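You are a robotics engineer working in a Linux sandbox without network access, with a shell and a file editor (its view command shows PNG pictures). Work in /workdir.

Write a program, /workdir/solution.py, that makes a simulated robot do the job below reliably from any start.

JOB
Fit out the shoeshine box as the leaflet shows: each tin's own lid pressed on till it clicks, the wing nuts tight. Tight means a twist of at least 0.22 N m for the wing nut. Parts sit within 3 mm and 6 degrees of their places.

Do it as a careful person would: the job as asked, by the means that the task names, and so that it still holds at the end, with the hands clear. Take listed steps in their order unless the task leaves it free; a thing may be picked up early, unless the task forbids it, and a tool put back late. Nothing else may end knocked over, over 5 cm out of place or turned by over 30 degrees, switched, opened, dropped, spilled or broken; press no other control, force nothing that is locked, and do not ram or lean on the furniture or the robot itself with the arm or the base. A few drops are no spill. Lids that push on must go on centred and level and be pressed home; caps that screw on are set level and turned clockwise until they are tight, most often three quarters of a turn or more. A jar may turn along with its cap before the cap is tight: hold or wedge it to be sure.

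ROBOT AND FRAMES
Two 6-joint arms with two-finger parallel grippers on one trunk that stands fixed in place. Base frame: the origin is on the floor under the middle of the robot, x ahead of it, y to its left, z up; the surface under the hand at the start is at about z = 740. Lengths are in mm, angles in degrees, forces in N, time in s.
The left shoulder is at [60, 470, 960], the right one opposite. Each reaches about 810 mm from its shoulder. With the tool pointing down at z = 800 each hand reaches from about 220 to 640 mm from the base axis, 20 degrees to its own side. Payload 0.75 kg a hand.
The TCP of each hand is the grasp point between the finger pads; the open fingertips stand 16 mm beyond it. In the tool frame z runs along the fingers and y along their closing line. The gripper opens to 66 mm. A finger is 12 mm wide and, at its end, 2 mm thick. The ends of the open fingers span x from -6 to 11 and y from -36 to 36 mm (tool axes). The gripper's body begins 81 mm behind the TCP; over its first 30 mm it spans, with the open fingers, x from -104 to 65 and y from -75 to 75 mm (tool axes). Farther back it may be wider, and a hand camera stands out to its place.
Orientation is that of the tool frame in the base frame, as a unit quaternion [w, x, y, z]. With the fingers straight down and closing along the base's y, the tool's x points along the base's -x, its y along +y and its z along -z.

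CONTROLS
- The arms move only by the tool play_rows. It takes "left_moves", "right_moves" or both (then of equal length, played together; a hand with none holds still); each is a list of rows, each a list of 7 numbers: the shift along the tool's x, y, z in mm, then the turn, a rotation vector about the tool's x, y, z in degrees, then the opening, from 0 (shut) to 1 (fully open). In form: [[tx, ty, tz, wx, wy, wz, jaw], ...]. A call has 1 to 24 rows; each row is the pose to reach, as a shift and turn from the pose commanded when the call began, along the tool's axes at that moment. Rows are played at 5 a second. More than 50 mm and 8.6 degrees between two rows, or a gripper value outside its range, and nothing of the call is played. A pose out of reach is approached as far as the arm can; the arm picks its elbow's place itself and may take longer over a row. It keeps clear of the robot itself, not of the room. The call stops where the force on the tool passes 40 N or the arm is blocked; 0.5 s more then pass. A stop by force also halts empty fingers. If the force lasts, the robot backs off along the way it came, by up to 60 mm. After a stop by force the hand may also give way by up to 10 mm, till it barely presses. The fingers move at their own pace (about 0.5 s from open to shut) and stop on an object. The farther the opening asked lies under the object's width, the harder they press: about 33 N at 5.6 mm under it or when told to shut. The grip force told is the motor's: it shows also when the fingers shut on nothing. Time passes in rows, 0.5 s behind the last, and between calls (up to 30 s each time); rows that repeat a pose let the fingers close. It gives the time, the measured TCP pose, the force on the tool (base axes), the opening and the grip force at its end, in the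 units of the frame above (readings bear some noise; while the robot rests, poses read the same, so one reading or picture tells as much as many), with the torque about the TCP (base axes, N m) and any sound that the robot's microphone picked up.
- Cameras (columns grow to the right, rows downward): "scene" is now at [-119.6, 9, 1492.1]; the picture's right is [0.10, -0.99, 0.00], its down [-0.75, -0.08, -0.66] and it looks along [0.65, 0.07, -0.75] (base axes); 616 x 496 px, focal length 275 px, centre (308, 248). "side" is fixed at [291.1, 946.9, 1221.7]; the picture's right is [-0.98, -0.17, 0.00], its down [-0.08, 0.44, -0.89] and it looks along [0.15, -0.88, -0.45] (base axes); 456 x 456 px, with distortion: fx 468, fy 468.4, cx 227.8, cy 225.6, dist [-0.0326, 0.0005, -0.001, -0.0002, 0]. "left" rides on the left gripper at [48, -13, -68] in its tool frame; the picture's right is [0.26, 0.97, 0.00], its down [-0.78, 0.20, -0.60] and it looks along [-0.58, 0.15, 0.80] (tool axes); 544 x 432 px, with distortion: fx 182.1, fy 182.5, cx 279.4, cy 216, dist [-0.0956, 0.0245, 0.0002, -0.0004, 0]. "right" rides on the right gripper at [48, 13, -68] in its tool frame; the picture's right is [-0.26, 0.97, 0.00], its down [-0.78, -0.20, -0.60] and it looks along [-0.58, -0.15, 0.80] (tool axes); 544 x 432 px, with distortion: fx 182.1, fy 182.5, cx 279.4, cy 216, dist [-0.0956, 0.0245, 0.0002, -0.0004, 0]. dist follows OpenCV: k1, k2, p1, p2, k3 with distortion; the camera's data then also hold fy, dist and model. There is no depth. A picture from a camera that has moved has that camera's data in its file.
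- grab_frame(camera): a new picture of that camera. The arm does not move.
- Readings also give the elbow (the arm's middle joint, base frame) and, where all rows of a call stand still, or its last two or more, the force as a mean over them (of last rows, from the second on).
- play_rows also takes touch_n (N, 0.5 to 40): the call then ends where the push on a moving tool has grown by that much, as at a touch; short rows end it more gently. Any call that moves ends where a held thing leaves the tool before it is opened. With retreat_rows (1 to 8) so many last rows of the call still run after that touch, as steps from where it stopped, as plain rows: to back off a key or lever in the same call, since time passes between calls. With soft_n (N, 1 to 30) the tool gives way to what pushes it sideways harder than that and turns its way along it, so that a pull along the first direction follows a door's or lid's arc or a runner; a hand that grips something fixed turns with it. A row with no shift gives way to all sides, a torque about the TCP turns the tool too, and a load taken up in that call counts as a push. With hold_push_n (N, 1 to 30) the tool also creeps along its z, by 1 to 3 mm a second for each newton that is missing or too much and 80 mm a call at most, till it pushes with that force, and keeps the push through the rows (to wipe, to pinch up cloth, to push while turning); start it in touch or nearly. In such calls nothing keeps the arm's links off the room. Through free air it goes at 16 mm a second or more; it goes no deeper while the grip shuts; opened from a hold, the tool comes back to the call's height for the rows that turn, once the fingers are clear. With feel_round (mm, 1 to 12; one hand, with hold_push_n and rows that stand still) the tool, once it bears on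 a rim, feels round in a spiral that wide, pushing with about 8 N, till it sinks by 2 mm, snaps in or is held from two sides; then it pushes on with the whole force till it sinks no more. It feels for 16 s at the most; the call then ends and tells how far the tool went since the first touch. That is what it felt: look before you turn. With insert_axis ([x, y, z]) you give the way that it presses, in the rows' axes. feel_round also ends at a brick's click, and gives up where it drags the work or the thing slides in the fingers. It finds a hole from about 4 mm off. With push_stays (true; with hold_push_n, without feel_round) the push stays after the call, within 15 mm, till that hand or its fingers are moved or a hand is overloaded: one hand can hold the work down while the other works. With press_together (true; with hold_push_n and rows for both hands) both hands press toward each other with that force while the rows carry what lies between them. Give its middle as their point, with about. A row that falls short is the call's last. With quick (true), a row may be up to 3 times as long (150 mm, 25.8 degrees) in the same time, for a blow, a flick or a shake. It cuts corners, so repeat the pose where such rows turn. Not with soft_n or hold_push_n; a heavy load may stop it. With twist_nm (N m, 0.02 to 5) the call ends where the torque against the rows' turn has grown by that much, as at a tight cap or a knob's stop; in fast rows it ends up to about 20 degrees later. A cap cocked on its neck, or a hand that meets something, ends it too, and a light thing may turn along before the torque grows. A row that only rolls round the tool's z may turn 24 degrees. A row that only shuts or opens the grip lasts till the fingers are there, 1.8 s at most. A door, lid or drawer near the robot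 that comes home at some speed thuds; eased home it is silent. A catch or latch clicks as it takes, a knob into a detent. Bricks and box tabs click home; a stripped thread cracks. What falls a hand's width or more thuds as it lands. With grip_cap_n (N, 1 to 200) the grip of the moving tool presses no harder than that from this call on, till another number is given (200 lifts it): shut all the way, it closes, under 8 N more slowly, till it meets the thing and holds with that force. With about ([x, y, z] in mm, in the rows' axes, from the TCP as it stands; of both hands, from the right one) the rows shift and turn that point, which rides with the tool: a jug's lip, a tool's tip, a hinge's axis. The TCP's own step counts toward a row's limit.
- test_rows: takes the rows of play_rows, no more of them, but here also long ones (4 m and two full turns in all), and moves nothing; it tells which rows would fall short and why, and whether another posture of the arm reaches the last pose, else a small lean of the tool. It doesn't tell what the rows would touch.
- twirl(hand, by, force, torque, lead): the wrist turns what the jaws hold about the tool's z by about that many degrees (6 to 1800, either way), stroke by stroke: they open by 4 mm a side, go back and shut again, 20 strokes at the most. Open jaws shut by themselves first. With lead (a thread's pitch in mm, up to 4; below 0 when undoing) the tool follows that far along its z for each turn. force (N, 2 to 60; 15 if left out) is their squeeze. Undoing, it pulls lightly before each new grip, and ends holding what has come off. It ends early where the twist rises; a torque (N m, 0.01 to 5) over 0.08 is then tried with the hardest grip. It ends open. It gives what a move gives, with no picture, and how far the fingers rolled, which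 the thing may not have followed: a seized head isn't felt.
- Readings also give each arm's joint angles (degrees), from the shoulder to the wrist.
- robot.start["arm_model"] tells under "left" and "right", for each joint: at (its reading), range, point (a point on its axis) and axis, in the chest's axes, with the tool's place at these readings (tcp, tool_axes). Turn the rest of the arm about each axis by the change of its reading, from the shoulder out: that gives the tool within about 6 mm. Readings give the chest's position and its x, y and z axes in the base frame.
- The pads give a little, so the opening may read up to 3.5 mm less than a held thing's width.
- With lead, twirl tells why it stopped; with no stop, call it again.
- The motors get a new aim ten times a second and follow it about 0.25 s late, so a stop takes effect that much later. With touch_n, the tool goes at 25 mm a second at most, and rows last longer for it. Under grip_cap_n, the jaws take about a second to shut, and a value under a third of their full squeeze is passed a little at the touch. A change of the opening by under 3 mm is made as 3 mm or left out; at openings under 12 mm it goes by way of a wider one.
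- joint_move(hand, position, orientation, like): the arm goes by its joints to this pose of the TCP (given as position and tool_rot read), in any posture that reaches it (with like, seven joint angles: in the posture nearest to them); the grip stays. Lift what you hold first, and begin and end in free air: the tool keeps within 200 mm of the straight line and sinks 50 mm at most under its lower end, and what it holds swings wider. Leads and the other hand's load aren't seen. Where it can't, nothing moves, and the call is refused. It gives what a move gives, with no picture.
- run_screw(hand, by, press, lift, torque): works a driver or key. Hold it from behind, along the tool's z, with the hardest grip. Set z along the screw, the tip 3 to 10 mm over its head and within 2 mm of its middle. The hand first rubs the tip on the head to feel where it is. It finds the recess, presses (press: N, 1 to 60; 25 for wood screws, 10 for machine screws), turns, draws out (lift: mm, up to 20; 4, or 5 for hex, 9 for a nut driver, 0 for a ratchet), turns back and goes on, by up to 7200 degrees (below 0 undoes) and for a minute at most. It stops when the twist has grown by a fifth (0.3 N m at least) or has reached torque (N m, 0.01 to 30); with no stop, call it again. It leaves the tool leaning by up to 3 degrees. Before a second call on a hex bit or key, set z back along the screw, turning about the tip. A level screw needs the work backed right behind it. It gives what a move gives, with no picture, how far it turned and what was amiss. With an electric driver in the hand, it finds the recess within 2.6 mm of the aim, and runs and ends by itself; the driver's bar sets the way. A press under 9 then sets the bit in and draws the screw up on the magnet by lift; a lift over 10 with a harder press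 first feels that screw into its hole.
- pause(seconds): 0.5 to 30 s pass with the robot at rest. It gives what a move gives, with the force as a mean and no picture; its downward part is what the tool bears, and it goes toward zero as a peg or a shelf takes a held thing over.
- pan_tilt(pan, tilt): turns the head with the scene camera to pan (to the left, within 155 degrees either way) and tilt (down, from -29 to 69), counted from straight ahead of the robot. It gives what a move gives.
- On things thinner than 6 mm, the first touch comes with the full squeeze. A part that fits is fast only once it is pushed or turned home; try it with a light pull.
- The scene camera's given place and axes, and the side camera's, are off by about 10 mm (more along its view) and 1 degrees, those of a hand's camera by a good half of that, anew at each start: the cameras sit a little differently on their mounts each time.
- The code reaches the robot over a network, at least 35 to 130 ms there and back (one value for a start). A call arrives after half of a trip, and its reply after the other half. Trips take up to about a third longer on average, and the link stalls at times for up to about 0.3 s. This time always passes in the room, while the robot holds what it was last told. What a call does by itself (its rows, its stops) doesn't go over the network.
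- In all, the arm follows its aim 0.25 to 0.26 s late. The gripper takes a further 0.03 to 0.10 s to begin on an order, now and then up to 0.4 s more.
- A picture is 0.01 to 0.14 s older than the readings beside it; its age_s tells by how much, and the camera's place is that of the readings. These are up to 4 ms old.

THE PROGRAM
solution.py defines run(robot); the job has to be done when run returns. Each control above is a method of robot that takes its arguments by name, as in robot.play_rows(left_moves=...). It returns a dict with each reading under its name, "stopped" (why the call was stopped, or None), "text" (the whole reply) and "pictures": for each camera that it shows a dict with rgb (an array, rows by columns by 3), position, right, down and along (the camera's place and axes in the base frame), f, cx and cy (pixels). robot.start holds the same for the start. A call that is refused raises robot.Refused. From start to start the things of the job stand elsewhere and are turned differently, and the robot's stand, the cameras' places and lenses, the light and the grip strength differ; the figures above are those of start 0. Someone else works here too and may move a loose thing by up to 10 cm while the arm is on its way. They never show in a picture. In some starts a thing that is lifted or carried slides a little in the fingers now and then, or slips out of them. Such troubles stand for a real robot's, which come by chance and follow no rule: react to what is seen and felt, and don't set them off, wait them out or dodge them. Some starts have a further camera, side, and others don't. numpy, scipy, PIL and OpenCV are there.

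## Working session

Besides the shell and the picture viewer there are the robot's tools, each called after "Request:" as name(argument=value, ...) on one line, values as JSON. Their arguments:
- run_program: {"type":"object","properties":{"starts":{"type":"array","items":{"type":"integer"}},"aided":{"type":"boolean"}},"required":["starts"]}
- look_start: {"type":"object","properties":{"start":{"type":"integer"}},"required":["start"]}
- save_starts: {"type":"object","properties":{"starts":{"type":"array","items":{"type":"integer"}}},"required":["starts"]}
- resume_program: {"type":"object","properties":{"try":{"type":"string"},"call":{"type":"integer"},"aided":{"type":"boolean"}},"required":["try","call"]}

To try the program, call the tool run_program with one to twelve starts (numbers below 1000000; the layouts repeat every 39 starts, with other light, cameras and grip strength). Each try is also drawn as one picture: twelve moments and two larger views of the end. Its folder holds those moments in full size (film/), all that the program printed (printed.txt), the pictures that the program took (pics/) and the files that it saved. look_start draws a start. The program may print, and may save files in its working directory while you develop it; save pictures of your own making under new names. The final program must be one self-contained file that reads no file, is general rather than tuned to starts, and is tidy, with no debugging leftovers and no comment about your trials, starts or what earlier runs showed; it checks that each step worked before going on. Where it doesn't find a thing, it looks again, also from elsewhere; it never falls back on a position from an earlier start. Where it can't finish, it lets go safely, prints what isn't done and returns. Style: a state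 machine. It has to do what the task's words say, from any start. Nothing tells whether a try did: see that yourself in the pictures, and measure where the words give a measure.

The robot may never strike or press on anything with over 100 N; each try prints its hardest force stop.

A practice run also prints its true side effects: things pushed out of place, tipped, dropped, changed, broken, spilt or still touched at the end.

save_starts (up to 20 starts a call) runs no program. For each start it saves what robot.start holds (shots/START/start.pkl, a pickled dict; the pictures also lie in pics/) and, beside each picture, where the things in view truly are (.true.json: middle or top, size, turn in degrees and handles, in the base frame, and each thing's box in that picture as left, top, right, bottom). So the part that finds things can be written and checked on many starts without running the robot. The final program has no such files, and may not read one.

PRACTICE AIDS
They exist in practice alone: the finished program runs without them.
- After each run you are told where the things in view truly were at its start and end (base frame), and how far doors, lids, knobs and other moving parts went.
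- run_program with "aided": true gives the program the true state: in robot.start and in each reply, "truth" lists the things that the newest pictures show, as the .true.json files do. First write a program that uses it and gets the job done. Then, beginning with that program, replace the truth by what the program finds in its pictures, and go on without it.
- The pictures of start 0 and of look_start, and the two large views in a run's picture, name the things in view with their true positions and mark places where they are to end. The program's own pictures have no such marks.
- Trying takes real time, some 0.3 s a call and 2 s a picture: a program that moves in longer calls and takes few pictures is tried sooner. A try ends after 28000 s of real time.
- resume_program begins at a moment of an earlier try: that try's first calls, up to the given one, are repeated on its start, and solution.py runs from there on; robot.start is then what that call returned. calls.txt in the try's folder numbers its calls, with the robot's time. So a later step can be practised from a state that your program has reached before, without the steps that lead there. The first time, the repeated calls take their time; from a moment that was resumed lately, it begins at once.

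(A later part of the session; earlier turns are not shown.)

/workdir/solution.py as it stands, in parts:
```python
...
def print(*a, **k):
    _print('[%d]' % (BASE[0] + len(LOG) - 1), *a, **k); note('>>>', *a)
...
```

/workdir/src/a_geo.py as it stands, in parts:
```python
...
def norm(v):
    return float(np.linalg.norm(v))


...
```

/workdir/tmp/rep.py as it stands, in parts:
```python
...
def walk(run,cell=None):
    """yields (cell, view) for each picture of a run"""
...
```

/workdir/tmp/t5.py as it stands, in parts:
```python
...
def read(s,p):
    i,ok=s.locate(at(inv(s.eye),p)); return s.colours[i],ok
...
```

View /workdir/tmp/a.png

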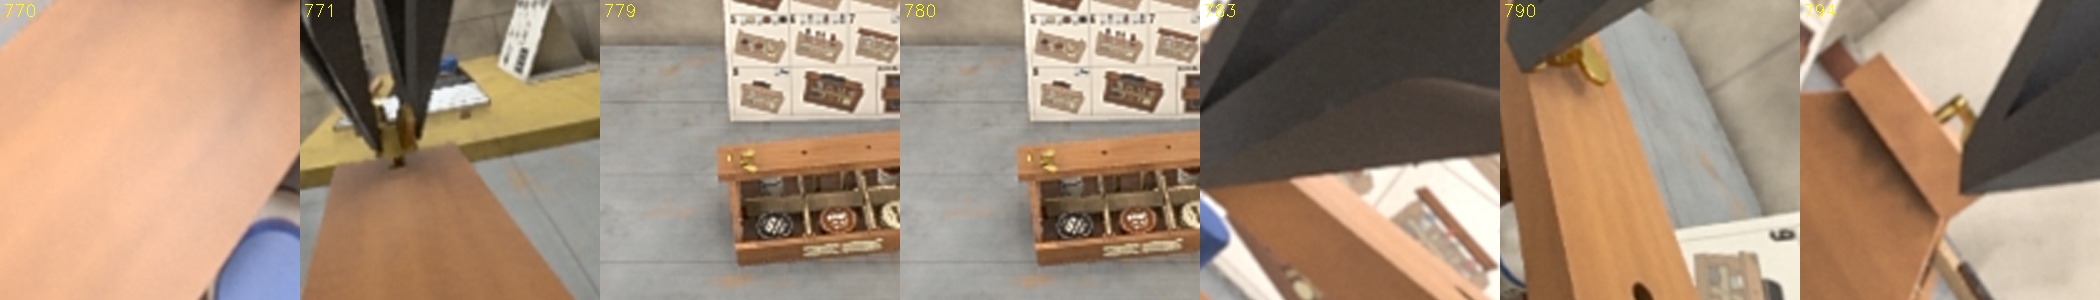

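```bash
cd /workdir && cp src_bak19/g_find.py src/g_find.py && diff -r src src_bak19 | head -30; cat src/[a-y]_*.py > solution.py && python3 -m py_compile solution.py && wc -l solution.py; head -42 solution.py; grep -n -i -E "open\(|pickle|truth|debug|todo|trial|start [0-9]|run [0-9]|\.json|imread|imwrite|sleep" solution.py; grep -n "print(" solution.py; grep -n "#" solution.py | grep -v -- "-----" | head; python3 - <<'E'
import ast,re,collections
s=open('/workdir/solution.py').read(); t=ast.parse(s)
names=collections.Counter(re.findall(r'[A-Za-z_]\w*',s))
defs=[n.name for n in ast.walk(t) if isinstance(n,(ast.FunctionDef,ast.ClassDef))]
for n in t.body:
    if isinstance(n,ast.Assign):
        defs+=[x.id for tg in n.targets for x in ast.walk(tg) if isinstance(x,ast.Name)]
    if isinstance(n,(ast.Import,ast.ImportFrom)): defs+=[(a.asname or a.name) for a in n.names]
print('used once:',[d for d in defs if names[d]<2])
E
```

```text
diff -r src/i_hands.py src_bak19/i_hands.py
216,223d215
<     def feel_in(self, arm, thing, seat, floor):
<         """Feel round for the seat. A nut gets a straight push first: one that is on its stud would drag the box along."""
<         if thing.kind == "nut":
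<             arm.follow([arm.q] * 8, hold_push_n=FEEL_PUSH["nut"])
<             if self.height(thing, seat) < floor + 3.5:
<                 return
<         arm.follow([arm.q] * 2, hold_push_n=FEEL_PUSH[thing.kind], feel_round=3, insert_axis=(-arm.T[2, :3]).tolist())
< 
242c234
<                 self.feel_in(arm, thing, seat, floor)
---
>                 arm.follow([arm.q] * 2, hold_push_n=FEEL_PUSH[thing.kind], feel_round=3, insert_axis=(-arm.T[2, :3]).tolist())
3315 solution.py
import collections
import contextlib
import enum
import functools
import itertools
import math

import cv2
import numpy as np
from scipy.optimize import linear_sum_assignment
from scipy.spatial import ConvexHull
from scipy.spatial.transform import Rotation

# ---------------------------------------------------------------- rigid motions

EX, EY, EZ = np.eye(3)
DOWN = np.diag([-1.0, 1.0, -1.0])


def vec(*values):
    return np.array(values, float)


def norm(v):
    return float(np.linalg.norm(v))


def unit(v):
    return np.asarray(v, float) / max(norm(v), 1e-12)


def wrap(angle, period=360.0):
    return (angle + period / 2) % period - period / 2


def rx(angle):
    c, s = math.cos(math.radians(angle)), math.sin(math.radians(angle))
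    return np.array([[1, 0, 0], [0, c, -s], [0, s, c]])


def ry(angle):
    c, s = math.cos(math.radians(angle)), math.sin(math.radians(angle))
546:    def trial(self):
2009:            with self.cell.filter.trial():
2137:def footprint(thing):
2177:        prints, found = {thing: footprint(thing) for thing in self.standing()}, []
3021:            print(f"{self.state.name}: {trouble}")
3306:        print("not done: " + ", ".join(left) if left else "the box is fitted out")
832:# Each paint beside the table's: log lightness, red over green, green over blue; then the spread of each.
861:# How things lie (tilt, spin) when they have fallen over on level ground.
used once: ['survey', 'look_over', 'move_box', 'slide', 'check', 'nudge', 'recover', 'finish']
```

```bash
cd /workdir && cat > /tmp/head.txt <<'E'
"""Fit out the shoeshine box as its leaflet shows: dividers, tins, lids, bottles and daubers, bar, wing nuts, pad.

The things are found by their colours and measured by fitting their edges in the head's and the hands' pictures.
One filter holds their poses together with the errors of the cameras and of the arms' readings. The class Job at
the end of the file is the state machine: it plans each part's way, checks each step, and recovers from mishaps.

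Lengths are in mm, angles in degrees, forces in N and twists in N m; poses are 4 x 4 matrices.
"""
E
cat /tmp/head.txt src/a_geo.py > /tmp/a && mv /tmp/a src/a_geo.py && cat src/[a-y]_*.py > solution.py && python3 -m py_compile solution.py && python3 -c "import solution; print(solution.run)" && cp solution.py tmp/final_072.py && md5sum solution.py
```

```text
<function run at 0x7ff64d9f3600>
8b727611c1d46d1444299c6766d06062  solution.py
```

Request:
run_program(starts=[2022,2023,2024,2025,2026,2027,2028,2029,2030,2031,2032,2033], aided=false)

```text
start 2022: the program ran to its end; ended at 1467 s after 524 calls; force stops 0; side effects: none; picture: runs/072_start2022/film.png
truly, at the start (base frame, mm): shoeshine box middle [601.0, 76.0, 815.0], turned -92.0 degrees; long divider middle [433.0, -214.0, 764.0], turned 3.0 degrees; short divider middle [435.0, -255.0, 764.0], turned 3.0 degrees; short divider middle [437.0, -297.0, 764.0], turned 3.0 degrees; small black polish tin middle [349.0, 545.0, 751.0], turned -45.0 degrees; small brown polish tin middle [612.0, 340.0, 751.0], turned -74.0 degrees; small neutral polish tin middle [446.0, 381.0, 751.0], turned 0.0 degrees; blue-capped bottle middle [456.0, 525.0, 784.0], turned 94.0 degrees; red-capped bottle middle [358.0, 414.0, 784.0], turned -105.0 degrees; round dauber middle [572.0, -481.0, 782.0], turned -61.0 degrees; round dauber middle [627.0, -125.0, 782.0], turned 3.0 degrees; footrest bar middle [328.0, 27.0, 748.0], turned -90.0 degrees; rubber-topped foot pad middle [720.0, -361.0, 753.0], turned 112.0 degrees; black tin lid middle [711.0, 405.0, 745.0], turned -13.0 degrees; brown tin lid middle [433.0, 179.0, 745.0], turned 147.0 degrees; neutral tin lid middle [326.0,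 261.0, 745.0], turned 122.0 degrees
truly, at the end (base frame, mm): shoeshine box middle [416.0, 25.0, 815.0], turned -80.0 degrees; long divider middle [416.0, 25.0, 770.0], turned 100.0 degrees; short divider middle [407.0, 72.0, 770.0], turned -170.0 degrees; short divider middle [424.0, -21.0, 770.0], turned -170.0 degrees; small black polish tin middle [360.0, 111.0, 756.0], turned 163.0 degrees; small brown polish tin middle [390.0, 1.0, 770.0], turned -87.0 degrees; small neutral polish tin middle [446.0, 381.0, 751.0], turned 0.0 degrees; blue-capped bottle middle [456.0, 525.0, 784.0], turned 94.0 degrees; red-capped bottle middle [358.0, 414.0, 784.0], turned -105.0 degrees; round dauber middle [572.0, -481.0, 782.0], turned -61.0 degrees; round dauber middle [627.0, -125.0, 782.0], turned 3.0 degrees; footrest bar middle [540.0, 434.0, 748.0], turned 80.0 degrees; rubber-topped foot pad middle [720.0, -361.0, 753.0], turned 112.0 degrees; black tin lid middle [711.0, 405.0, 745.0], turned -13.0 degrees; brown tin lid middle [433.0, 270.0, 745.0], turned 147.0 degrees; neutral tin lid middle [326.0, 261.0, 745.0], turned 122.0 degrees
INSERT: a move was cut short: stopped in row 24 (left hand): the held thing left the tool; the commanded pose is now the measured one
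TRACE: the brown tin is not to be seen
SEARCH: a part is missing
TRACE: the brown tin is not to be seen
SEARCH: a part is missing
TRACE: the brown tin is not to be seen
SEARCH: a part is missing
TRACE: the brown tin is not to be seen
SEARCH: a part is missing
not done: brown tin, neutral tin, black lid, brown lid, neutral lid, blue bottle, dauber, dauber, red bottle, bar, nut, nut, pad

start 2023: the program ran to its end; ended at 1831 s after 1113 calls; force stops 0; side effects: none; picture: runs/072_start2023/film.png
truly, at the start (base frame, mm): shoeshine box middle [505.0, 3.0, 815.0], turned -123.0 degrees; long divider middle [491.0, -216.0, 764.0], turned -2.0 degrees; short divider middle [489.0, -258.0, 764.0], turned -2.0 degrees; short divider middle [487.0, -300.0, 764.0], turned -2.0 degrees; small black polish tin middle [359.0, 392.0, 751.0], turned 0.0 degrees; small brown polish tin middle [612.0, 367.0, 751.0], turned -47.0 degrees; small neutral polish tin middle [508.0, 268.0, 751.0], turned -90.0 degrees; blue-capped bottle middle [412.0, 314.0, 784.0], turned -37.0 degrees; red-capped bottle middle [509.0, 391.0, 784.0], turned 74.0 degrees; round dauber middle [303.0, -509.0, 782.0], turned 62.0 degrees; round dauber middle [276.0, -205.0, 782.0], turned -84.0 degrees; footrest bar middle [293.0, 38.0, 748.0], turned -87.0 degrees; rubber-topped foot pad middle [639.0, -374.0, 752.0], turned 98.0 degrees; black tin lid middle [291.0, 497.0, 745.0], turned -108.0 degrees; brown tin lid middle [387.0, 233.0, 745.0], turned -2.0 degrees; neutral tin lid middle [409.0, 504.0, 745.0], turned -178.0 degrees
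truly, at the end (base frame, mm): shoeshine box middle [461.0, 27.0, 815.0], turned -82.0 degrees; long divider middle [462.0, 28.0, 770.0], turned 98.0 degrees; short divider middle [455.0, 74.0, 770.0], turned 8.0 degrees; short divider middle [468.0, -19.0, 770.0], turned -172.0 degrees; small black polish tin middle [409.0, 115.0, 756.0], turned -148.0 degrees; small brown polish tin middle [423.0, 22.0, 756.0], turned -75.0 degrees; small neutral polish tin middle [436.0, -72.0, 756.0], turned 25.0 degrees; blue-capped bottle middle [486.0, 126.0, 789.0], turned -119.0 degrees; red-capped bottle middle [512.0, -62.0, 789.0], turned -3.0 degrees; round dauber middle [503.0, 11.0, 787.0], turned 55.0 degrees; round dauber middle [497.0, 54.0, 787.0], turned -137.0 degrees; footrest bar middle [461.0, 27.0, 870.0], turned 98.0 degrees; rubber-topped foot pad middle [461.0, 28.0, 878.0], turned 98.0 degrees; black tin lid middle [409.0, 115.0, 764.0], turned 25.0 degrees; brown tin lid middle [423.0, 22.0, 764.0], turned 78.0 degrees; neutral tin lid middle [436.0, -72.0, 764.0], turned 86.0 degrees
PICK: a move was cut short: stopped in row 6 (left hand): the held thing left the tool; the commanded pose is now the measured one
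PICK: a move was cut short: stopped in row 6 (left hand): the held thing left the tool; the commanded pose is now the measured one
PICK: the right arm can't reach there
PICK: the right hand has no proper hold
PICK: a move was cut short: stopped in row 6 (right hand): the held thing left the tool; the commanded pose is now the measured one
the box is fitted out

start 2024: the program ran to its end; ended at 1463 s after 1055 calls; force stops 0; side effects: none; picture: runs/072_start2024/film.png
truly, at the start (base frame, mm): shoeshine box middle [534.0, 30.0, 815.0], turned -86.0 degrees; long divider middle [521.0, -189.0, 764.0], turned 0.0 degrees; short divider middle [521.0, -231.0, 764.0], turned 0.0 degrees; short divider middle [521.0, -273.0, 764.0], turned 0.0 degrees; small black polish tin middle [401.0, 311.0, 751.0], turned 177.0 degrees; small brown polish tin middle [431.0, 544.0, 751.0], turned 151.0 degrees; small neutral polish tin middle [600.0, 282.0, 751.0], turned 109.0 degrees; blue-capped bottle middle [347.0, 547.0, 784.0], turned -132.0 degrees; red-capped bottle middle [481.0, 338.0, 784.0], turned 122.0 degrees; round dauber middle [533.0, -459.0, 782.0], turned 157.0 degrees; round dauber middle [350.0, -241.0, 782.0], turned -151.0 degrees; footrest bar middle [310.0, 46.0, 748.0], turned -91.0 degrees; rubber-topped foot pad middle [398.0, -433.0, 753.0], turned -5.0 degrees; black tin lid middle [272.0, 502.0, 745.0], turned -85.0 degrees; brown tin lid middle [301.0, 292.0, 745.0], turned -86.0 degrees; neutral tin lid middle [292.0, 404.0, 745.0], turned -70.0 degrees
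truly, at the end (base frame, mm): shoeshine box middle [421.0, 45.0, 815.0], turned -82.0 degrees; long divider middle [421.0, 45.0, 770.0], turned 98.0 degrees; short divider middle [414.0, 91.0, 770.0], turned 8.0 degrees; short divider middle [429.0, -1.0, 770.0], turned 8.0 degrees; small black polish tin middle [368.0, 133.0, 756.0], turned -22.0 degrees; small brown polish tin middle [383.0, 40.0, 756.0], turned 161.0 degrees; small neutral polish tin middle [395.0, -54.0, 756.0], turned 111.0 degrees; blue-capped bottle middle [446.0, 144.0, 789.0], turned 147.0 degrees; red-capped bottle middle [473.0, -43.0, 789.0], turned 46.0 degrees; round dauber middle [462.0, 30.0, 787.0], turned 165.0 degrees; round dauber middle [456.0, 71.0, 787.0], turned -164.0 degrees; footrest bar middle [420.0, 44.0, 870.0], turned -81.0 degrees; rubber-topped foot pad middle [420.0, 44.0, 878.0], turned -82.0 degrees; black tin lid middle [368.0, 133.0, 764.0], turned -135.0 degrees; brown tin lid middle [383.0, 40.0, 764.0], turned -49.0 degrees; neutral tin lid middle [395.0, -54.0, 764.0], turned -172.0 degrees
INSERT: the dauber does not go in
the box is fitted out

start 2025: the program ran to its end; ended at 1389 s after 947 calls; force stops 0; side effects: none; picture: runs/072_start2025/film.png
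truly, at the start (base frame, mm): shoeshine box middle [470.0, -5.0, 815.0], turned -80.0 degrees; long divider middle [451.0, -223.0, 764.0], turned -2.0 degrees; short divider middle [449.0, -265.0, 764.0], turned -2.0 degrees; short divider middle [448.0, -307.0, 764.0], turned -2.0 degrees; small black polish tin middle [379.0, 315.0, 751.0], turned -66.0 degrees; small brown polish tin middle [507.0, 215.0, 751.0], turned 48.0 degrees; small neutral polish tin middle [522.0, 357.0, 751.0], turned -41.0 degrees; blue-capped bottle middle [602.0, 310.0, 784.0], turned -179.0 degrees; red-capped bottle middle [621.0, 56.0, 784.0], turned -19.0 degrees; round dauber middle [527.0, -479.0, 782.0], turned 22.0 degrees; round dauber middle [719.0, -403.0, 782.0], turned 73.0 degrees; footrest bar middle [285.0, -14.0, 748.0], turned -92.0 degrees; rubber-topped foot pad middle [395.0, -400.0, 760.0], turned 0.0 degrees; black tin lid middle [520.0, 446.0, 745.0], turned -95.0 degrees; brown tin lid middle [331.0, 215.0, 745.0], turned -179.0 degrees; neutral tin lid middle [269.0, 361.0, 745.0], turned -102.0 degrees
truly, at the end (base frame, mm): shoeshine box middle [444.0, 8.0, 815.0], turned -90.0 degrees; long divider middle [444.0, 8.0, 770.0], turned -90.0 degrees; short divider middle [444.0, 55.0, 770.0], turned 179.0 degrees; short divider middle [444.0, -40.0, 770.0], turned 0.0 degrees; small black polish tin middle [406.0, 104.0, 756.0], turned 144.0 degrees; small brown polish tin middle [404.0, 8.0, 756.0], turned -8.0 degrees; small neutral polish tin middle [405.0, -88.0, 756.0], turned -116.0 degrees; blue-capped bottle middle [483.0, 103.0, 789.0], turned 109.0 degrees; red-capped bottle middle [482.0, -89.0, 789.0], turned -24.0 degrees; round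 dauber middle [482.0, -14.0, 787.0], turned 41.0 degrees; round dauber middle [483.0, 29.0, 787.0], turned 108.0 degrees; footrest bar middle [445.0, 7.0, 870.0], turned -91.0 degrees; rubber-topped foot pad middle [444.0, 7.0, 878.0], turned -91.0 degrees; black tin lid middle [406.0, 104.0, 764.0], turned -106.0 degrees; brown tin lid middle [404.0, 8.0, 764.0], turned 59.0 degrees; neutral tin lid middle [405.0, -88.0, 764.0], turned -26.0 degrees
the box is fitted out

start 2026: the program ran to its end; ended at 1546 s after 978 calls; force stops 0; side effects: none; picture: runs/072_start2026/film.png
truly, at the start (base frame, mm): shoeshine box middle [538.0, 30.0, 815.0], turned -176.0 degrees; long divider middle [570.0, -173.0, 764.0], turned -11.0 degrees; short divider middle [562.0, -214.0, 764.0], turned -11.0 degrees; short divider middle [554.0, -256.0, 764.0], turned -11.0 degrees; small black polish tin middle [585.0, 226.0, 751.0], turned 142.0 degrees; small brown polish tin middle [522.0, 493.0, 751.0], turned 116.0 degrees; small neutral polish tin middle [461.0, 362.0, 751.0], turned 169.0 degrees; blue-capped bottle middle [503.0, 288.0, 784.0], turned 49.0 degrees; red-capped bottle middle [409.0, 184.0, 784.0], turned -12.0 degrees; round dauber middle [284.0, -420.0, 782.0], turned 112.0 degrees; round dauber middle [756.0, -282.0, 782.0], turned 38.0 degrees; footrest bar middle [323.0, 71.0, 748.0], turned -89.0 degrees; rubber-topped foot pad middle [514.0, -473.0, 753.0], turned 45.0 degrees; black tin lid middle [292.0, 493.0, 745.0], turned -38.0 degrees; brown tin lid middle [304.0, 384.0, 745.0], turned 96.0 degrees; neutral tin lid middle [481.0, 194.0, 745.0], turned 96.0 degrees
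truly, at the end (base frame, mm): shoeshine box middle [425.0, 59.0, 815.0], turned -78.0 degrees; long divider middle [425.0, 60.0, 770.0], turned 102.0 degrees; short divider middle [416.0, 106.0, 770.0], turned 12.0 degrees; short divider middle [434.0, 13.0, 770.0], turned 12.0 degrees; small black polish tin middle [367.0, 145.0, 756.0], turned -153.0 degrees; small brown polish tin middle [385.0, 52.0, 756.0], turned 93.0 degrees; small neutral polish tin middle [407.0, -42.0, 756.0], turned 62.0 degrees; blue-capped bottle middle [443.0, 161.0, 789.0], turned -29.0 degrees; red-capped bottle middle [484.0, -26.0, 789.0], turned -93.0 degrees; round dauber middle [467.0, 46.0, 787.0], turned 89.0 degrees; round dauber middle [459.0, 88.0, 787.0], turned 41.0 degrees; footrest bar middle [426.0, 58.0, 870.0], turned -78.0 degrees; rubber-topped foot pad middle [425.0, 58.0, 878.0], turned -78.0 degrees; black tin lid middle [367.0, 145.0, 764.0], turned 103.0 degrees; brown tin lid middle [385.0, 52.0, 764.0], turned 133.0 degrees; neutral tin lid middle [407.0, -42.0, 764.0], turned 2.0 degrees
PICK: the left hand bears on something
the box is fitted out

start 2027: the program ran to its end; ended at 1648 s after 1108 calls; force stops 0; side effects: none; picture: runs/072_start2027/film.png
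truly, at the start (base frame, mm): shoeshine box middle [524.0, 9.0, 815.0], turned 12.0 degrees; long divider middle [458.0, -275.0, 764.0], turned 0.0 degrees; short divider middle [459.0, -317.0, 764.0], turned 0.0 degrees; short divider middle [459.0, -359.0, 764.0], turned 0.0 degrees; small black polish tin middle [491.0, 180.0, 751.0], turned 26.0 degrees; small brown polish tin middle [443.0, 350.0, 751.0], turned -50.0 degrees; small neutral polish tin middle [298.0, 486.0, 751.0], turned -62.0 degrees; blue-capped bottle middle [390.0, 213.0, 784.0], turned 178.0 degrees; red-capped bottle middle [634.0, 261.0, 784.0], turned 8.0 degrees; round dauber middle [718.0, -406.0, 782.0], turned 172.0 degrees; round dauber middle [603.0, -562.0, 782.0], turned 15.0 degrees; footrest bar middle [297.0, -73.0, 748.0], turned -94.0 degrees; rubber-topped foot pad middle [453.0, -184.0, 753.0], turned -171.0 degrees; black tin lid middle [302.0, 376.0, 745.0], turned -115.0 degrees; brown tin lid middle [266.0, 163.0, 745.0], turned -28.0 degrees; neutral tin lid middle [307.0, 285.0, 745.0], turned -94.0 degrees
truly, at the end (base frame, mm): shoeshine box middle [454.0, 30.0, 815.0], turned -80.0 degrees; long divider middle [453.0, 30.0, 770.0], turned 100.0 degrees; short divider middle [446.0, 77.0, 770.0], turned -170.0 degrees; short divider middle [462.0, -16.0, 770.0], turned -170.0 degrees; small black polish tin middle [398.0, 117.0, 756.0], turned -136.0 degrees; small brown polish tin middle [414.0, 24.0, 756.0], turned -112.0 degrees; small neutral polish tin middle [432.0, -71.0, 756.0], turned -17.0 degrees; blue-capped bottle middle [475.0, 130.0, 789.0], turned 98.0 degrees; red-capped bottle middle [509.0, -58.0, 789.0], turned -56.0 degrees; round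 dauber middle [489.0, 58.0, 787.0], turned -155.0 degrees; round dauber middle [496.0, 16.0, 787.0], turned 50.0 degrees; footrest bar middle [454.0, 30.0, 870.0], turned -80.0 degrees; rubber-topped foot pad middle [454.0, 30.0, 878.0], turned -80.0 degrees; black tin lid middle [398.0, 117.0, 764.0], turned 53.0 degrees; brown tin lid middle [414.0, 24.0, 764.0], turned -96.0 degrees; neutral tin lid middle [432.0, -71.0, 764.0], turned -6.0 degrees
INSERT: a move was cut short: stopped in row 7 (left hand): the held thing left the tool; the commanded pose is now the measured one
the box is fitted out

start 2028: the program ran to its end; ended at 1830 s after 1079 calls; force stops 0; side effects: none; picture: runs/072_start2028/film.png
truly, at the start (base frame, mm): shoeshine box middle [513.0, -46.0, 815.0], turned -88.0 degrees; long divider middle [471.0, -277.0, 764.0], turned 15.0 degrees; short divider middle [482.0, -317.0, 764.0], turned 15.0 degrees; short divider middle [493.0, -358.0, 764.0], turned 15.0 degrees; small black polish tin middle [452.0, 471.0, 751.0], turned -126.0 degrees; small brown polish tin middle [297.0, 474.0, 751.0], turned 114.0 degrees; small neutral polish tin middle [361.0, 353.0, 751.0], turned -101.0 degrees; blue-capped bottle middle [574.0, 324.0, 784.0], turned -12.0 degrees; red-capped bottle middle [484.0, 281.0, 784.0], turned 180.0 degrees; round dauber middle [517.0, -557.0, 782.0], turned 79.0 degrees; round dauber middle [588.0, -537.0, 782.0], turned -123.0 degrees; footrest bar middle [301.0, -47.0, 748.0], turned 93.0 degrees; rubber-topped foot pad middle [395.0, -450.0, 760.0], turned 0.0 degrees; black tin lid middle [508.0, 177.0, 745.0], turned 87.0 degrees; brown tin lid middle [707.0, 186.0,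 745.0], turned 31.0 degrees; neutral tin lid middle [410.0, 194.0, 745.0], turned -174.0 degrees
truly, at the end (base frame, mm): shoeshine box middle [466.0, -18.0, 815.0], turned -86.0 degrees; long divider middle [466.0, -18.0, 770.0], turned -86.0 degrees; short divider middle [463.0, 28.0, 770.0], turned -176.0 degrees; short divider middle [469.0, -65.0, 770.0], turned -176.0 degrees; small black polish tin middle [419.0, 74.0, 756.0], turned 86.0 degrees; small brown polish tin middle [427.0, -21.0, 756.0], turned -47.0 degrees; small neutral polish tin middle [434.0, -116.0, 756.0], turned 133.0 degrees; blue-capped bottle middle [498.0, 80.0, 789.0], turned 22.0 degrees; red-capped bottle middle [511.0, -110.0, 789.0], turned 93.0 degrees; round dauber middle [506.0, -37.0, 787.0], turned 83.0 degrees; round dauber middle [503.0, 5.0, 787.0], turned -109.0 degrees; footrest bar middle [465.0, -18.0, 870.0], turned -86.0 degrees; rubber-topped foot pad middle [466.0, -17.0, 878.0], turned -86.0 degrees; black tin lid middle [419.0, 74.0, 764.0], turned -132.0 degrees; brown tin lid middle [427.0, -21.0, 764.0], turned 62.0 degrees; neutral tin lid middle [434.0, -116.0, 764.0], turned -136.0 degrees
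the box is fitted out

start 2029: the program ran to its end; ended at 1340 s after 878 calls; force stops 0; side effects: none; picture: runs/072_start2029/film.png
truly, at the start (base frame, mm): shoeshine box middle [559.0, -81.0, 815.0], turned -178.0 degrees; long divider middle [454.0, -217.0, 764.0], turned 3.0 degrees; short divider middle [456.0, -259.0, 764.0], turned 3.0 degrees; short divider middle [458.0, -301.0, 764.0], turned 3.0 degrees; small black polish tin middle [597.0, 92.0, 751.0], turned -104.0 degrees; small brown polish tin middle [405.0, 411.0, 751.0], turned -179.0 degrees; small neutral polish tin middle [501.0, 174.0, 751.0], turned 43.0 degrees; blue-capped bottle middle [441.0, 526.0, 784.0], turned -80.0 degrees; red-capped bottle middle [478.0, 368.0, 784.0], turned 157.0 degrees; round dauber middle [592.0, -309.0, 782.0], turned 174.0 degrees; round dauber middle [452.0, -521.0, 782.0], turned 61.0 degrees; footrest bar middle [355.0, 0.0, 748.0], turned -90.0 degrees; rubber-topped foot pad middle [458.0, -391.0, 760.0], turned -3.0 degrees; black tin lid middle [322.0, 458.0, 745.0], turned 163.0 degrees; brown tin lid middle [395.0, 283.0, 745.0], turned -101.0 degrees; neutral tin lid middle [562.0, 361.0, 745.0], turned -138.0 degrees
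truly, at the end (base frame, mm): shoeshine box middle [420.0, 33.0, 815.0], turned -79.0 degrees; long divider middle [421.0, 34.0, 770.0], turned 101.0 degrees; short divider middle [412.0, 80.0, 770.0], turned -170.0 degrees; short divider middle [430.0, -13.0, 770.0], turned -169.0 degrees; small black polish tin middle [364.0, 120.0, 756.0], turned -29.0 degrees; small brown polish tin middle [382.0, 25.0, 756.0], turned 157.0 degrees; small neutral polish tin middle [399.0, -68.0, 756.0], turned 6.0 degrees; blue-capped bottle middle [441.0, 134.0, 789.0], turned -159.0 degrees; red-capped bottle middle [476.0, -53.0, 789.0], turned 57.0 degrees; round dauber middle [455.0, 61.0, 787.0], turned 175.0 degrees; round dauber middle [462.0, 19.0, 787.0], turned 62.0 degrees; footrest bar middle [421.0, 33.0, 870.0], turned -79.0 degrees; rubber-topped foot pad middle [421.0, 33.0, 878.0], turned -80.0 degrees; black tin lid middle [364.0, 120.0, 764.0], turned 118.0 degrees; brown tin lid middle [382.0, 25.0, 764.0], turned -60.0 degrees; neutral tin lid middle [399.0, -68.0, 764.0], turned 86.0 degrees
the box is fitted out

start 2030: the program ran to its end; ended at 1422 s after 919 calls; force stops 0; side effects: none; picture: runs/072_start2030/film.png
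truly, at the start (base frame, mm): shoeshine box middle [565.0, -16.0, 815.0], turned 22.0 degrees; long divider middle [541.0, -222.0, 764.0], turned -15.0 degrees; short divider middle [530.0, -263.0, 764.0], turned -15.0 degrees; short divider middle [519.0, -304.0, 764.0], turned -15.0 degrees; small black polish tin middle [531.0, 248.0, 751.0], turned 82.0 degrees; small brown polish tin middle [562.0, 480.0, 751.0], turned 74.0 degrees; small neutral polish tin middle [427.0, 203.0, 751.0], turned 61.0 degrees; blue-capped bottle middle [650.0, 263.0, 784.0], turned 4.0 degrees; red-capped bottle middle [561.0, 177.0, 784.0], turned 162.0 degrees; round dauber middle [314.0, -341.0, 782.0], turned -179.0 degrees; round dauber middle [574.0, -516.0, 782.0], turned -54.0 degrees; footrest bar middle [326.0, 41.0, 748.0], turned -86.0 degrees; rubber-topped foot pad middle [462.0, -400.0, 760.0], turned 0.0 degrees; black tin lid middle [651.0, 367.0, 745.0], turned -112.0 degrees; brown tin lid middle [376.0, 363.0, 745.0], turned -66.0 degrees; neutral tin lid middle [443.0, 478.0, 745.0], turned -14.0 degrees
truly, at the end (base frame, mm): shoeshine box middle [435.0, 44.0, 815.0], turned -80.0 degrees; long divider middle [434.0, 44.0, 770.0], turned 100.0 degrees; short divider middle [427.0, 90.0, 770.0], turned 10.0 degrees; short divider middle [442.0, -2.0, 770.0], turned -170.0 degrees; small black polish tin middle [380.0, 131.0, 756.0], turned -99.0 degrees; small brown polish tin middle [396.0, 37.0, 756.0], turned 118.0 degrees; small neutral polish tin middle [412.0, -56.0, 756.0], turned 168.0 degrees; blue-capped bottle middle [457.0, 144.0, 789.0], turned 34.0 degrees; red-capped bottle middle [488.0, -44.0, 789.0], turned 106.0 degrees; round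 dauber middle [470.0, 71.0, 787.0], turned -79.0 degrees; round dauber middle [476.0, 29.0, 787.0], turned -29.0 degrees; footrest bar middle [435.0, 44.0, 870.0], turned 99.0 degrees; rubber-topped foot pad middle [435.0, 44.0, 878.0], turned -80.0 degrees; black tin lid middle [380.0, 131.0, 764.0], turned -68.0 degrees; brown tin lid middle [396.0, 37.0, 764.0], turned 105.0 degrees; neutral tin lid middle [412.0, -56.0, 764.0], turned 54.0 degrees
VERIFY: the box is not where it was
the box is fitted out

start 2031: the program ran to its end; ended at 1635 s after 1132 calls; force stops 0; side effects: none; picture: runs/072_start2031/film.png
truly, at the start (base frame, mm): shoeshine box middle [477.0, 56.0, 815.0], turned -97.0 degrees; long divider middle [471.0, -162.0, 764.0], turned 1.0 degrees; short divider middle [472.0, -204.0, 764.0], turned 1.0 degrees; short divider middle [472.0, -246.0, 764.0], turned 1.0 degrees; small black polish tin middle [412.0, 482.0, 751.0], turned -41.0 degrees; small brown polish tin middle [495.0, 534.0, 751.0], turned -3.0 degrees; small neutral polish tin middle [405.0, 305.0, 751.0], turned -76.0 degrees; blue-capped bottle middle [501.0, 375.0, 784.0], turned -117.0 degrees; red-capped bottle middle [643.0, 111.0, 784.0], turned -2.0 degrees; round dauber middle [619.0, -82.0, 782.0], turned 12.0 degrees; round dauber middle [618.0, -215.0, 782.0], turned 109.0 degrees; footrest bar middle [288.0, 101.0, 748.0], turned -82.0 degrees; rubber-topped foot pad middle [371.0, -400.0, 758.0], turned 124.0 degrees; black tin lid middle [312.0, 597.0, 745.0], turned 175.0 degrees; brown tin lid middle [560.0, 275.0, 745.0], turned -154.0 degrees; neutral tin lid middle [311.0, 410.0, 745.0], turned -83.0 degrees
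truly, at the end (base frame, mm): shoeshine box middle [449.0, 76.0, 815.0], turned -91.0 degrees; long divider middle [449.0, 76.0, 770.0], turned 89.0 degrees; short divider middle [450.0, 123.0, 770.0], turned -1.0 degrees; short divider middle [448.0, 30.0, 770.0], turned -1.0 degrees; small black polish tin middle [411.0, 172.0, 756.0], turned 164.0 degrees; small brown polish tin middle [409.0, 77.0, 756.0], turned 31.0 degrees; small neutral polish tin middle [409.0, -18.0, 756.0], turned 17.0 degrees; blue-capped bottle middle [491.0, 170.0, 789.0], turned 153.0 degrees; red-capped bottle middle [486.0, -19.0, 789.0], turned -54.0 degrees; round dauber middle [489.0, 97.0, 787.0], turned 3.0 degrees; round dauber middle [488.0, 54.0, 787.0], turned 103.0 degrees; footrest bar middle [449.0, 76.0, 870.0], turned 89.0 degrees; rubber-topped foot pad middle [449.0, 76.0, 878.0], turned 89.0 degrees; black tin lid middle [411.0, 172.0, 764.0], turned 90.0 degrees; brown tin lid middle [409.0, 77.0, 764.0], turned -120.0 degrees; neutral tin lid middle [409.0, -18.0, 764.0], turned 149.0 degrees
CHECK: the dauber does not sit right
the box is fitted out

start 2032: the program ran to its end; ended at 1529 s after 974 calls; force stops 0; side effects: none; picture: runs/072_start2032/film.png
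truly, at the start (base frame, mm): shoeshine box middle [619.0, -62.0, 815.0], turned 5.0 degrees; long divider middle [545.0, -203.0, 764.0], turned -3.0 degrees; short divider middle [544.0, -245.0, 764.0], turned -3.0 degrees; short divider middle [542.0, -286.0, 764.0], turned -3.0 degrees; small black polish tin middle [387.0, 445.0, 751.0], turned 55.0 degrees; small brown polish tin middle [559.0, 486.0, 751.0], turned -156.0 degrees; small neutral polish tin middle [488.0, 97.0, 751.0], turned 31.0 degrees; blue-capped bottle middle [610.0, 159.0, 784.0], turned -66.0 degrees; red-capped bottle middle [603.0, 225.0, 784.0], turned 153.0 degrees; round dauber middle [671.0, -247.0, 782.0], turned 99.0 degrees; round dauber middle [735.0, -232.0, 782.0], turned 92.0 degrees; footrest bar middle [405.0, 0.0, 748.0], turned -90.0 degrees; rubber-topped foot pad middle [546.0, -509.0, 756.0], turned -84.0 degrees; black tin lid middle [547.0, 393.0, 745.0], turned 20.0 degrees; brown tin lid middle [720.0, 217.0, 745.0], turned -152.0 degrees; neutral tin lid middle [486.0, 286.0, 745.0], turned 150.0 degrees
truly, at the end (base frame, mm): shoeshine box middle [432.0, 29.0, 815.0], turned -82.0 degrees; long divider middle [431.0, 29.0, 770.0], turned 98.0 degrees; short divider middle [426.0, 75.0, 770.0], turned 8.0 degrees; short divider middle [437.0, -17.0, 770.0], turned 8.0 degrees; small black polish tin middle [381.0, 118.0, 756.0], turned -89.0 degrees; small brown polish tin middle [392.0, 24.0, 756.0], turned 178.0 degrees; small neutral polish tin middle [406.0, -70.0, 756.0], turned 35.0 degrees; blue-capped bottle middle [457.0, 128.0, 789.0], turned -27.0 degrees; red-capped bottle middle [483.0, -59.0, 789.0], turned 94.0 degrees; round dauber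 middle [467.0, 55.0, 787.0], turned 137.0 degrees; round dauber middle [473.0, 13.0, 787.0], turned 69.0 degrees; footrest bar middle [432.0, 28.0, 870.0], turned 98.0 degrees; rubber-topped foot pad middle [432.0, 28.0, 878.0], turned 97.0 degrees; black tin lid middle [381.0, 118.0, 764.0], turned 33.0 degrees; brown tin lid middle [392.0, 24.0, 764.0], turned -119.0 degrees; neutral tin lid middle [406.0, -70.0, 764.0], turned 79.0 degrees
PICK: a move was cut short: stopped in row 6 (left hand): the held thing left the tool; the commanded pose is now the measured one
LOOK_OVER: a move was cut short: stopped in row 1 (left hand): the held thing left the tool; the commanded pose is now the measured one
the box is fitted out

start 2033: the program ran to its end; ended at 1668 s after 1087 calls; force stops 0; side effects: none; picture: runs/072_start2033/film.png
truly, at the start (base frame, mm): shoeshine box middle [605.0, 84.0, 815.0], turned -89.0 degrees; long divider middle [407.0, -150.0, 764.0], turned 2.0 degrees; short divider middle [409.0, -192.0, 764.0], turned 2.0 degrees; short divider middle [410.0, -234.0, 764.0], turned 2.0 degrees; small black polish tin middle [601.0, 371.0, 751.0], turned 48.0 degrees; small brown polish tin middle [289.0, 281.0, 751.0], turned -97.0 degrees; small neutral polish tin middle [391.0, 321.0, 751.0], turned -95.0 degrees; blue-capped bottle middle [397.0, 442.0, 784.0], turned 35.0 degrees; red-capped bottle middle [476.0, 291.0, 784.0], turned -76.0 degrees; round dauber middle [429.0, 7.0, 782.0], turned 171.0 degrees; round dauber middle [645.0, -126.0, 782.0], turned -149.0 degrees; footrest bar middle [312.0, 65.0, 748.0], turned -91.0 degrees; rubber-topped foot pad middle [520.0, -443.0, 753.0], turned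 153.0 degrees; black tin lid middle [320.0, 552.0, 745.0], turned -170.0 degrees; brown tin lid middle [292.0, 430.0, 745.0], turned -66.0 degrees; neutral tin lid middle [407.0, 114.0, 745.0], turned -6.0 degrees
truly, at the end (base frame, mm): shoeshine box middle [432.0, 82.0, 815.0], turned -93.0 degrees; long divider middle [432.0, 83.0, 770.0], turned 87.0 degrees; short divider middle [435.0, 129.0, 770.0], turned -3.0 degrees; short divider middle [429.0, 35.0, 770.0], turned 177.0 degrees; small black polish tin middle [399.0, 181.0, 756.0], turned 173.0 degrees; small brown polish tin middle [393.0, 84.0, 756.0], turned 109.0 degrees; small neutral polish tin middle [389.0, -11.0, 756.0], turned 40.0 degrees; blue-capped bottle middle [476.0, 176.0, 789.0], turned -58.0 degrees; red-capped bottle middle [466.0, -16.0, 789.0], turned 19.0 degrees; round dauber middle [472.0, 101.0, 787.0], turned 161.0 degrees; round dauber middle [470.0, 59.0, 787.0], turned -127.0 degrees; footrest bar middle [432.0, 82.0, 870.0], turned -93.0 degrees; rubber-topped foot pad middle [433.0, 82.0, 878.0], turned -93.0 degrees; black tin lid middle [399.0, 181.0, 764.0], turned -56.0 degrees; brown tin lid middle [393.0, 84.0, 764.0], turned 131.0 degrees; neutral tin lid middle [389.0, -11.0, 764.0], turned 80.0 degrees
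the box is fitted out
```

```bash
cd /workdir; md5sum solution.py; ls runs/072_start2022 runs/072_start2022/film | head -40; ls runs/072_start2022/pics | wc -l; grep -n "POCKET_X\b.*=\|ROW_Y.*=\|DAUBER_X.*=\|CROSS_X.*=\|STUD_X.*=" src/d_shapes.py | head -5
```

```text
8b727611c1d46d1444299c6766d06062  solution.py
runs/072_start2022:
calls.txt
film
film.png
pics
printed.txt
solution.py

runs/072_start2022/film:
00_0s.png
01_97s.png
02_146s.png
03_261s.png
04_381s.png
05_593s.png
06_760s.png
07_921s.png
08_1051s.png
09_1281s.png
10_1410s.png
11_1467s.png
410
7:STUD_X, ROW_Y, POCKET_X, CROSS_X, DAUBER_X = 148.0, 39.0, 95.0, 47.0, 21.0
39:                s.block(a * CROSS_X + c * vec(2.5, 8.5), (b * y_in, b * (y_in - 6)), (DECK_Z, WALL_Z), foot=0)
```

View /workdir/runs/072_start2022/film.png

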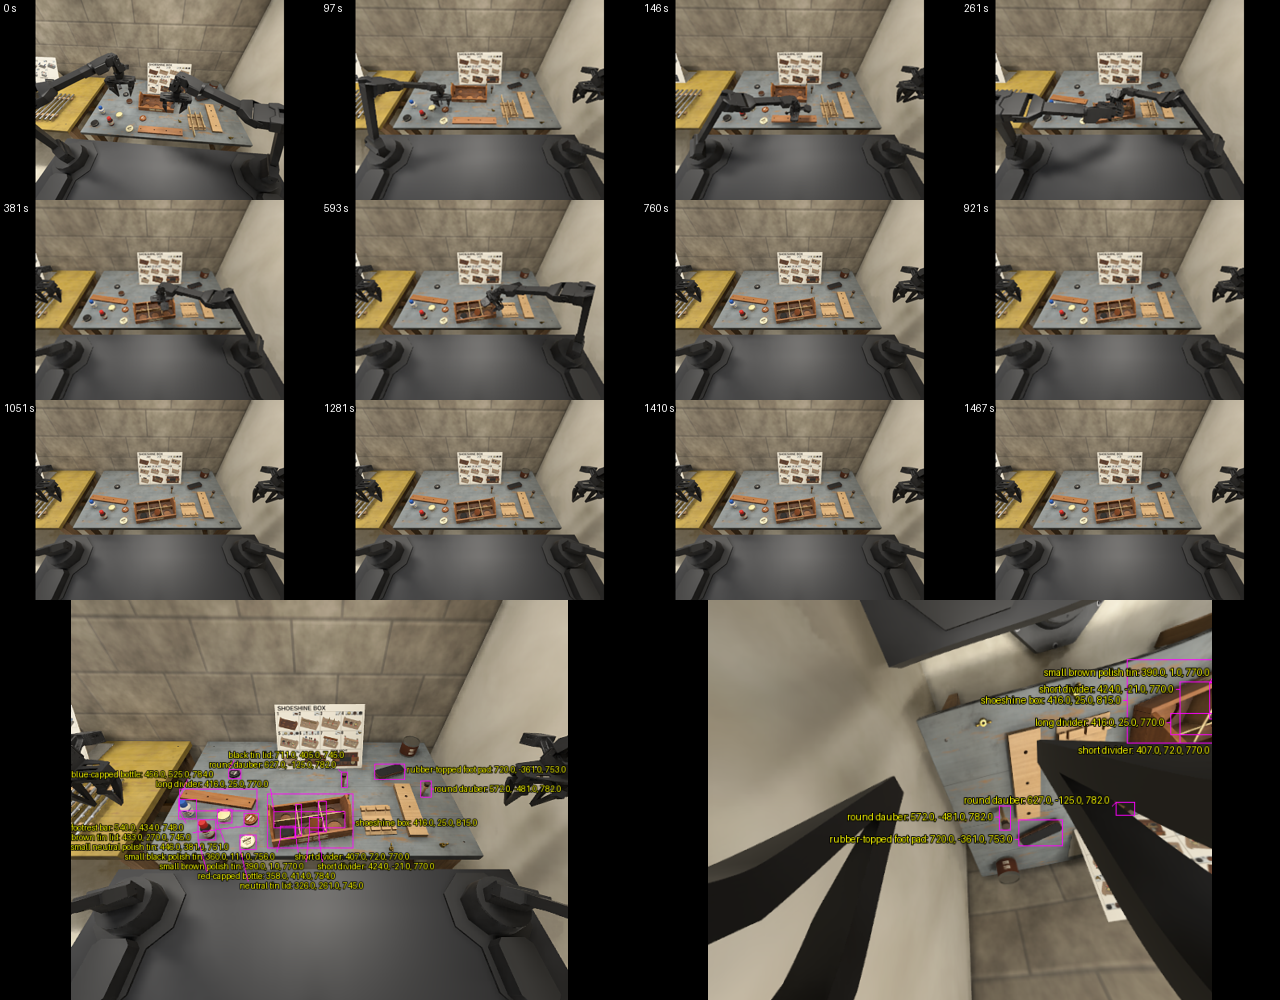

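```bash
cd /workdir && cat > tmp/chk.py <<'E'
import numpy as np, glob, cv2
# box(x,y,yaw); long, short, short, black, brown, neutral, blue, red, dauber, dauber, bar, pad
D={2023:((461,27,-82),[(462,28),(455,74),(468,-19),(409,115),(423,22),(436,-72),(486,126),(512,-62),(503,11),(497,54),(461,27),(461,28)]),
2024:((421,45,-82),[(421,45),(414,91),(429,-1),(368,133),(383,40),(395,-54),(446,144),(473,-43),(462,30),(456,71),(420,44),(420,44)]),
2025:((444,8,-90),[(444,8),(444,55),(444,-40),(406,104),(404,8),(405,-88),(483,103),(482,-89),(482,-14),(483,29),(445,7),(444,7)]),
2026:((425,59,-78),[(425,60),(416,106),(434,13),(367,145),(385,52),(407,-42),(443,161),(484,-26),(467,46),(459,88),(426,58),(425,58)]),
2027:((454,30,-80),[(453,30),(446,77),(462,-16),(398,117),(414,24),(432,-71),(475,130),(509,-58),(489,58),(496,16),(454,30),(454,30)]),
2028:((466,-18,-86),[(466,-18),(463,28),(469,-65),(419,74),(427,-21),(434,-116),(498,80),(511,-110),(506,-37),(503,5),(465,-18),(466,-17)]),
2029:((420,33,-79),[(421,34),(412,80),(430,-13),(364,120),(382,25),(399,-68),(441,134),(476,-53),(455,61),(462,19),(421,33),(421,33)]),
2030:((435,44,-80),[(434,44),(427,90),(442,-2),(380,131),(396,37),(412,-56),(457,144),(488,-44),(470,71),(476,29),(435,44),(435,44)]),
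2031:((449,76,-91),[(449,76),(450,123),(448,30),(411,172),(409,77),(409,-18),(491,170),(486,-19),(489,97),(488,54),(449,76),(449,76)]),
2032:((432,29,-82),[(431,29),(426,75),(437,-17),(381,118),(392,24),(406,-70),(457,128),(483,-59),(467,55),(473,13),(432,28),(432,28)]),
2033:((432,82,-93),[(432,83),(435,129),(429,35),(399,181),(393,84),(389,-11),(476,176),(466,-16),(472,101),(470,59),(432,82),(433,82)])}
W=[[(0,0)],[(-47,0),(47,0)],[(-47,0),(47,0)],[(-95,-39)],[(0,-39)],[(95,-39)],[(-95,39)],[(95,39)],[(-21,39),(21,39)],[(-21,39),(21,39)],[(0,0)],[(0,0)]]
N='long short short black brown neutral blue red dauber dauber bar pad'.split()
for s,((x,y,a),P) in D.items():
    c,n=np.cos(np.radians(a)),np.sin(np.radians(a)); L=(np.array(P)-(x,y))@np.array([[c,-n],[n,c]])
    e=[min(np.linalg.norm(l-w) for w in ws) for l,ws in zip(L,W)]
    print(s,'worst %.1f mm (%s)'%(max(e),N[int(np.argmax(e))]))
T=[]
for s in D:
    f=sorted(glob.glob('runs/072_start%d/film/*'%s))[-1]; im=cv2.imread(f); (x,y,a),_=D[s]
    h,w=im.shape[:2]; cx,cy=int(w/2-y*0.38*w/616),int(h*(0.505-(x-430)*0.00045))
    t=cv2.resize(im[cy-55:cy+50,cx-85:cx+85],None,fx=3,fy=3,interpolation=cv2.INTER_CUBIC); cv2.putText(t,str(s),(4,20),0,0.7,(0,255,255),2); T.append(t)
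T.append(0*T[0]); cv2.imwrite('tmp/ends072.png',np.vstack([np.hstack(T[i:i+3]) for i in range(0,12,3)]))
E
python3 tmp/chk.py
```

```text
2023 worst 1.4 mm (long)
2024 worst 1.6 mm (short)
2025 worst 2.2 mm (red)
2026 worst 2.2 mm (brown)
2027 worst 1.8 mm (brown)
2028 worst 1.5 mm (black)
2029 worst 1.4 mm (long)
2030 worst 2.3 mm (red)
2031 worst 1.4 mm (blue)
2032 worst 1.6 mm (short)
2033 worst 2.3 mm (black)
```

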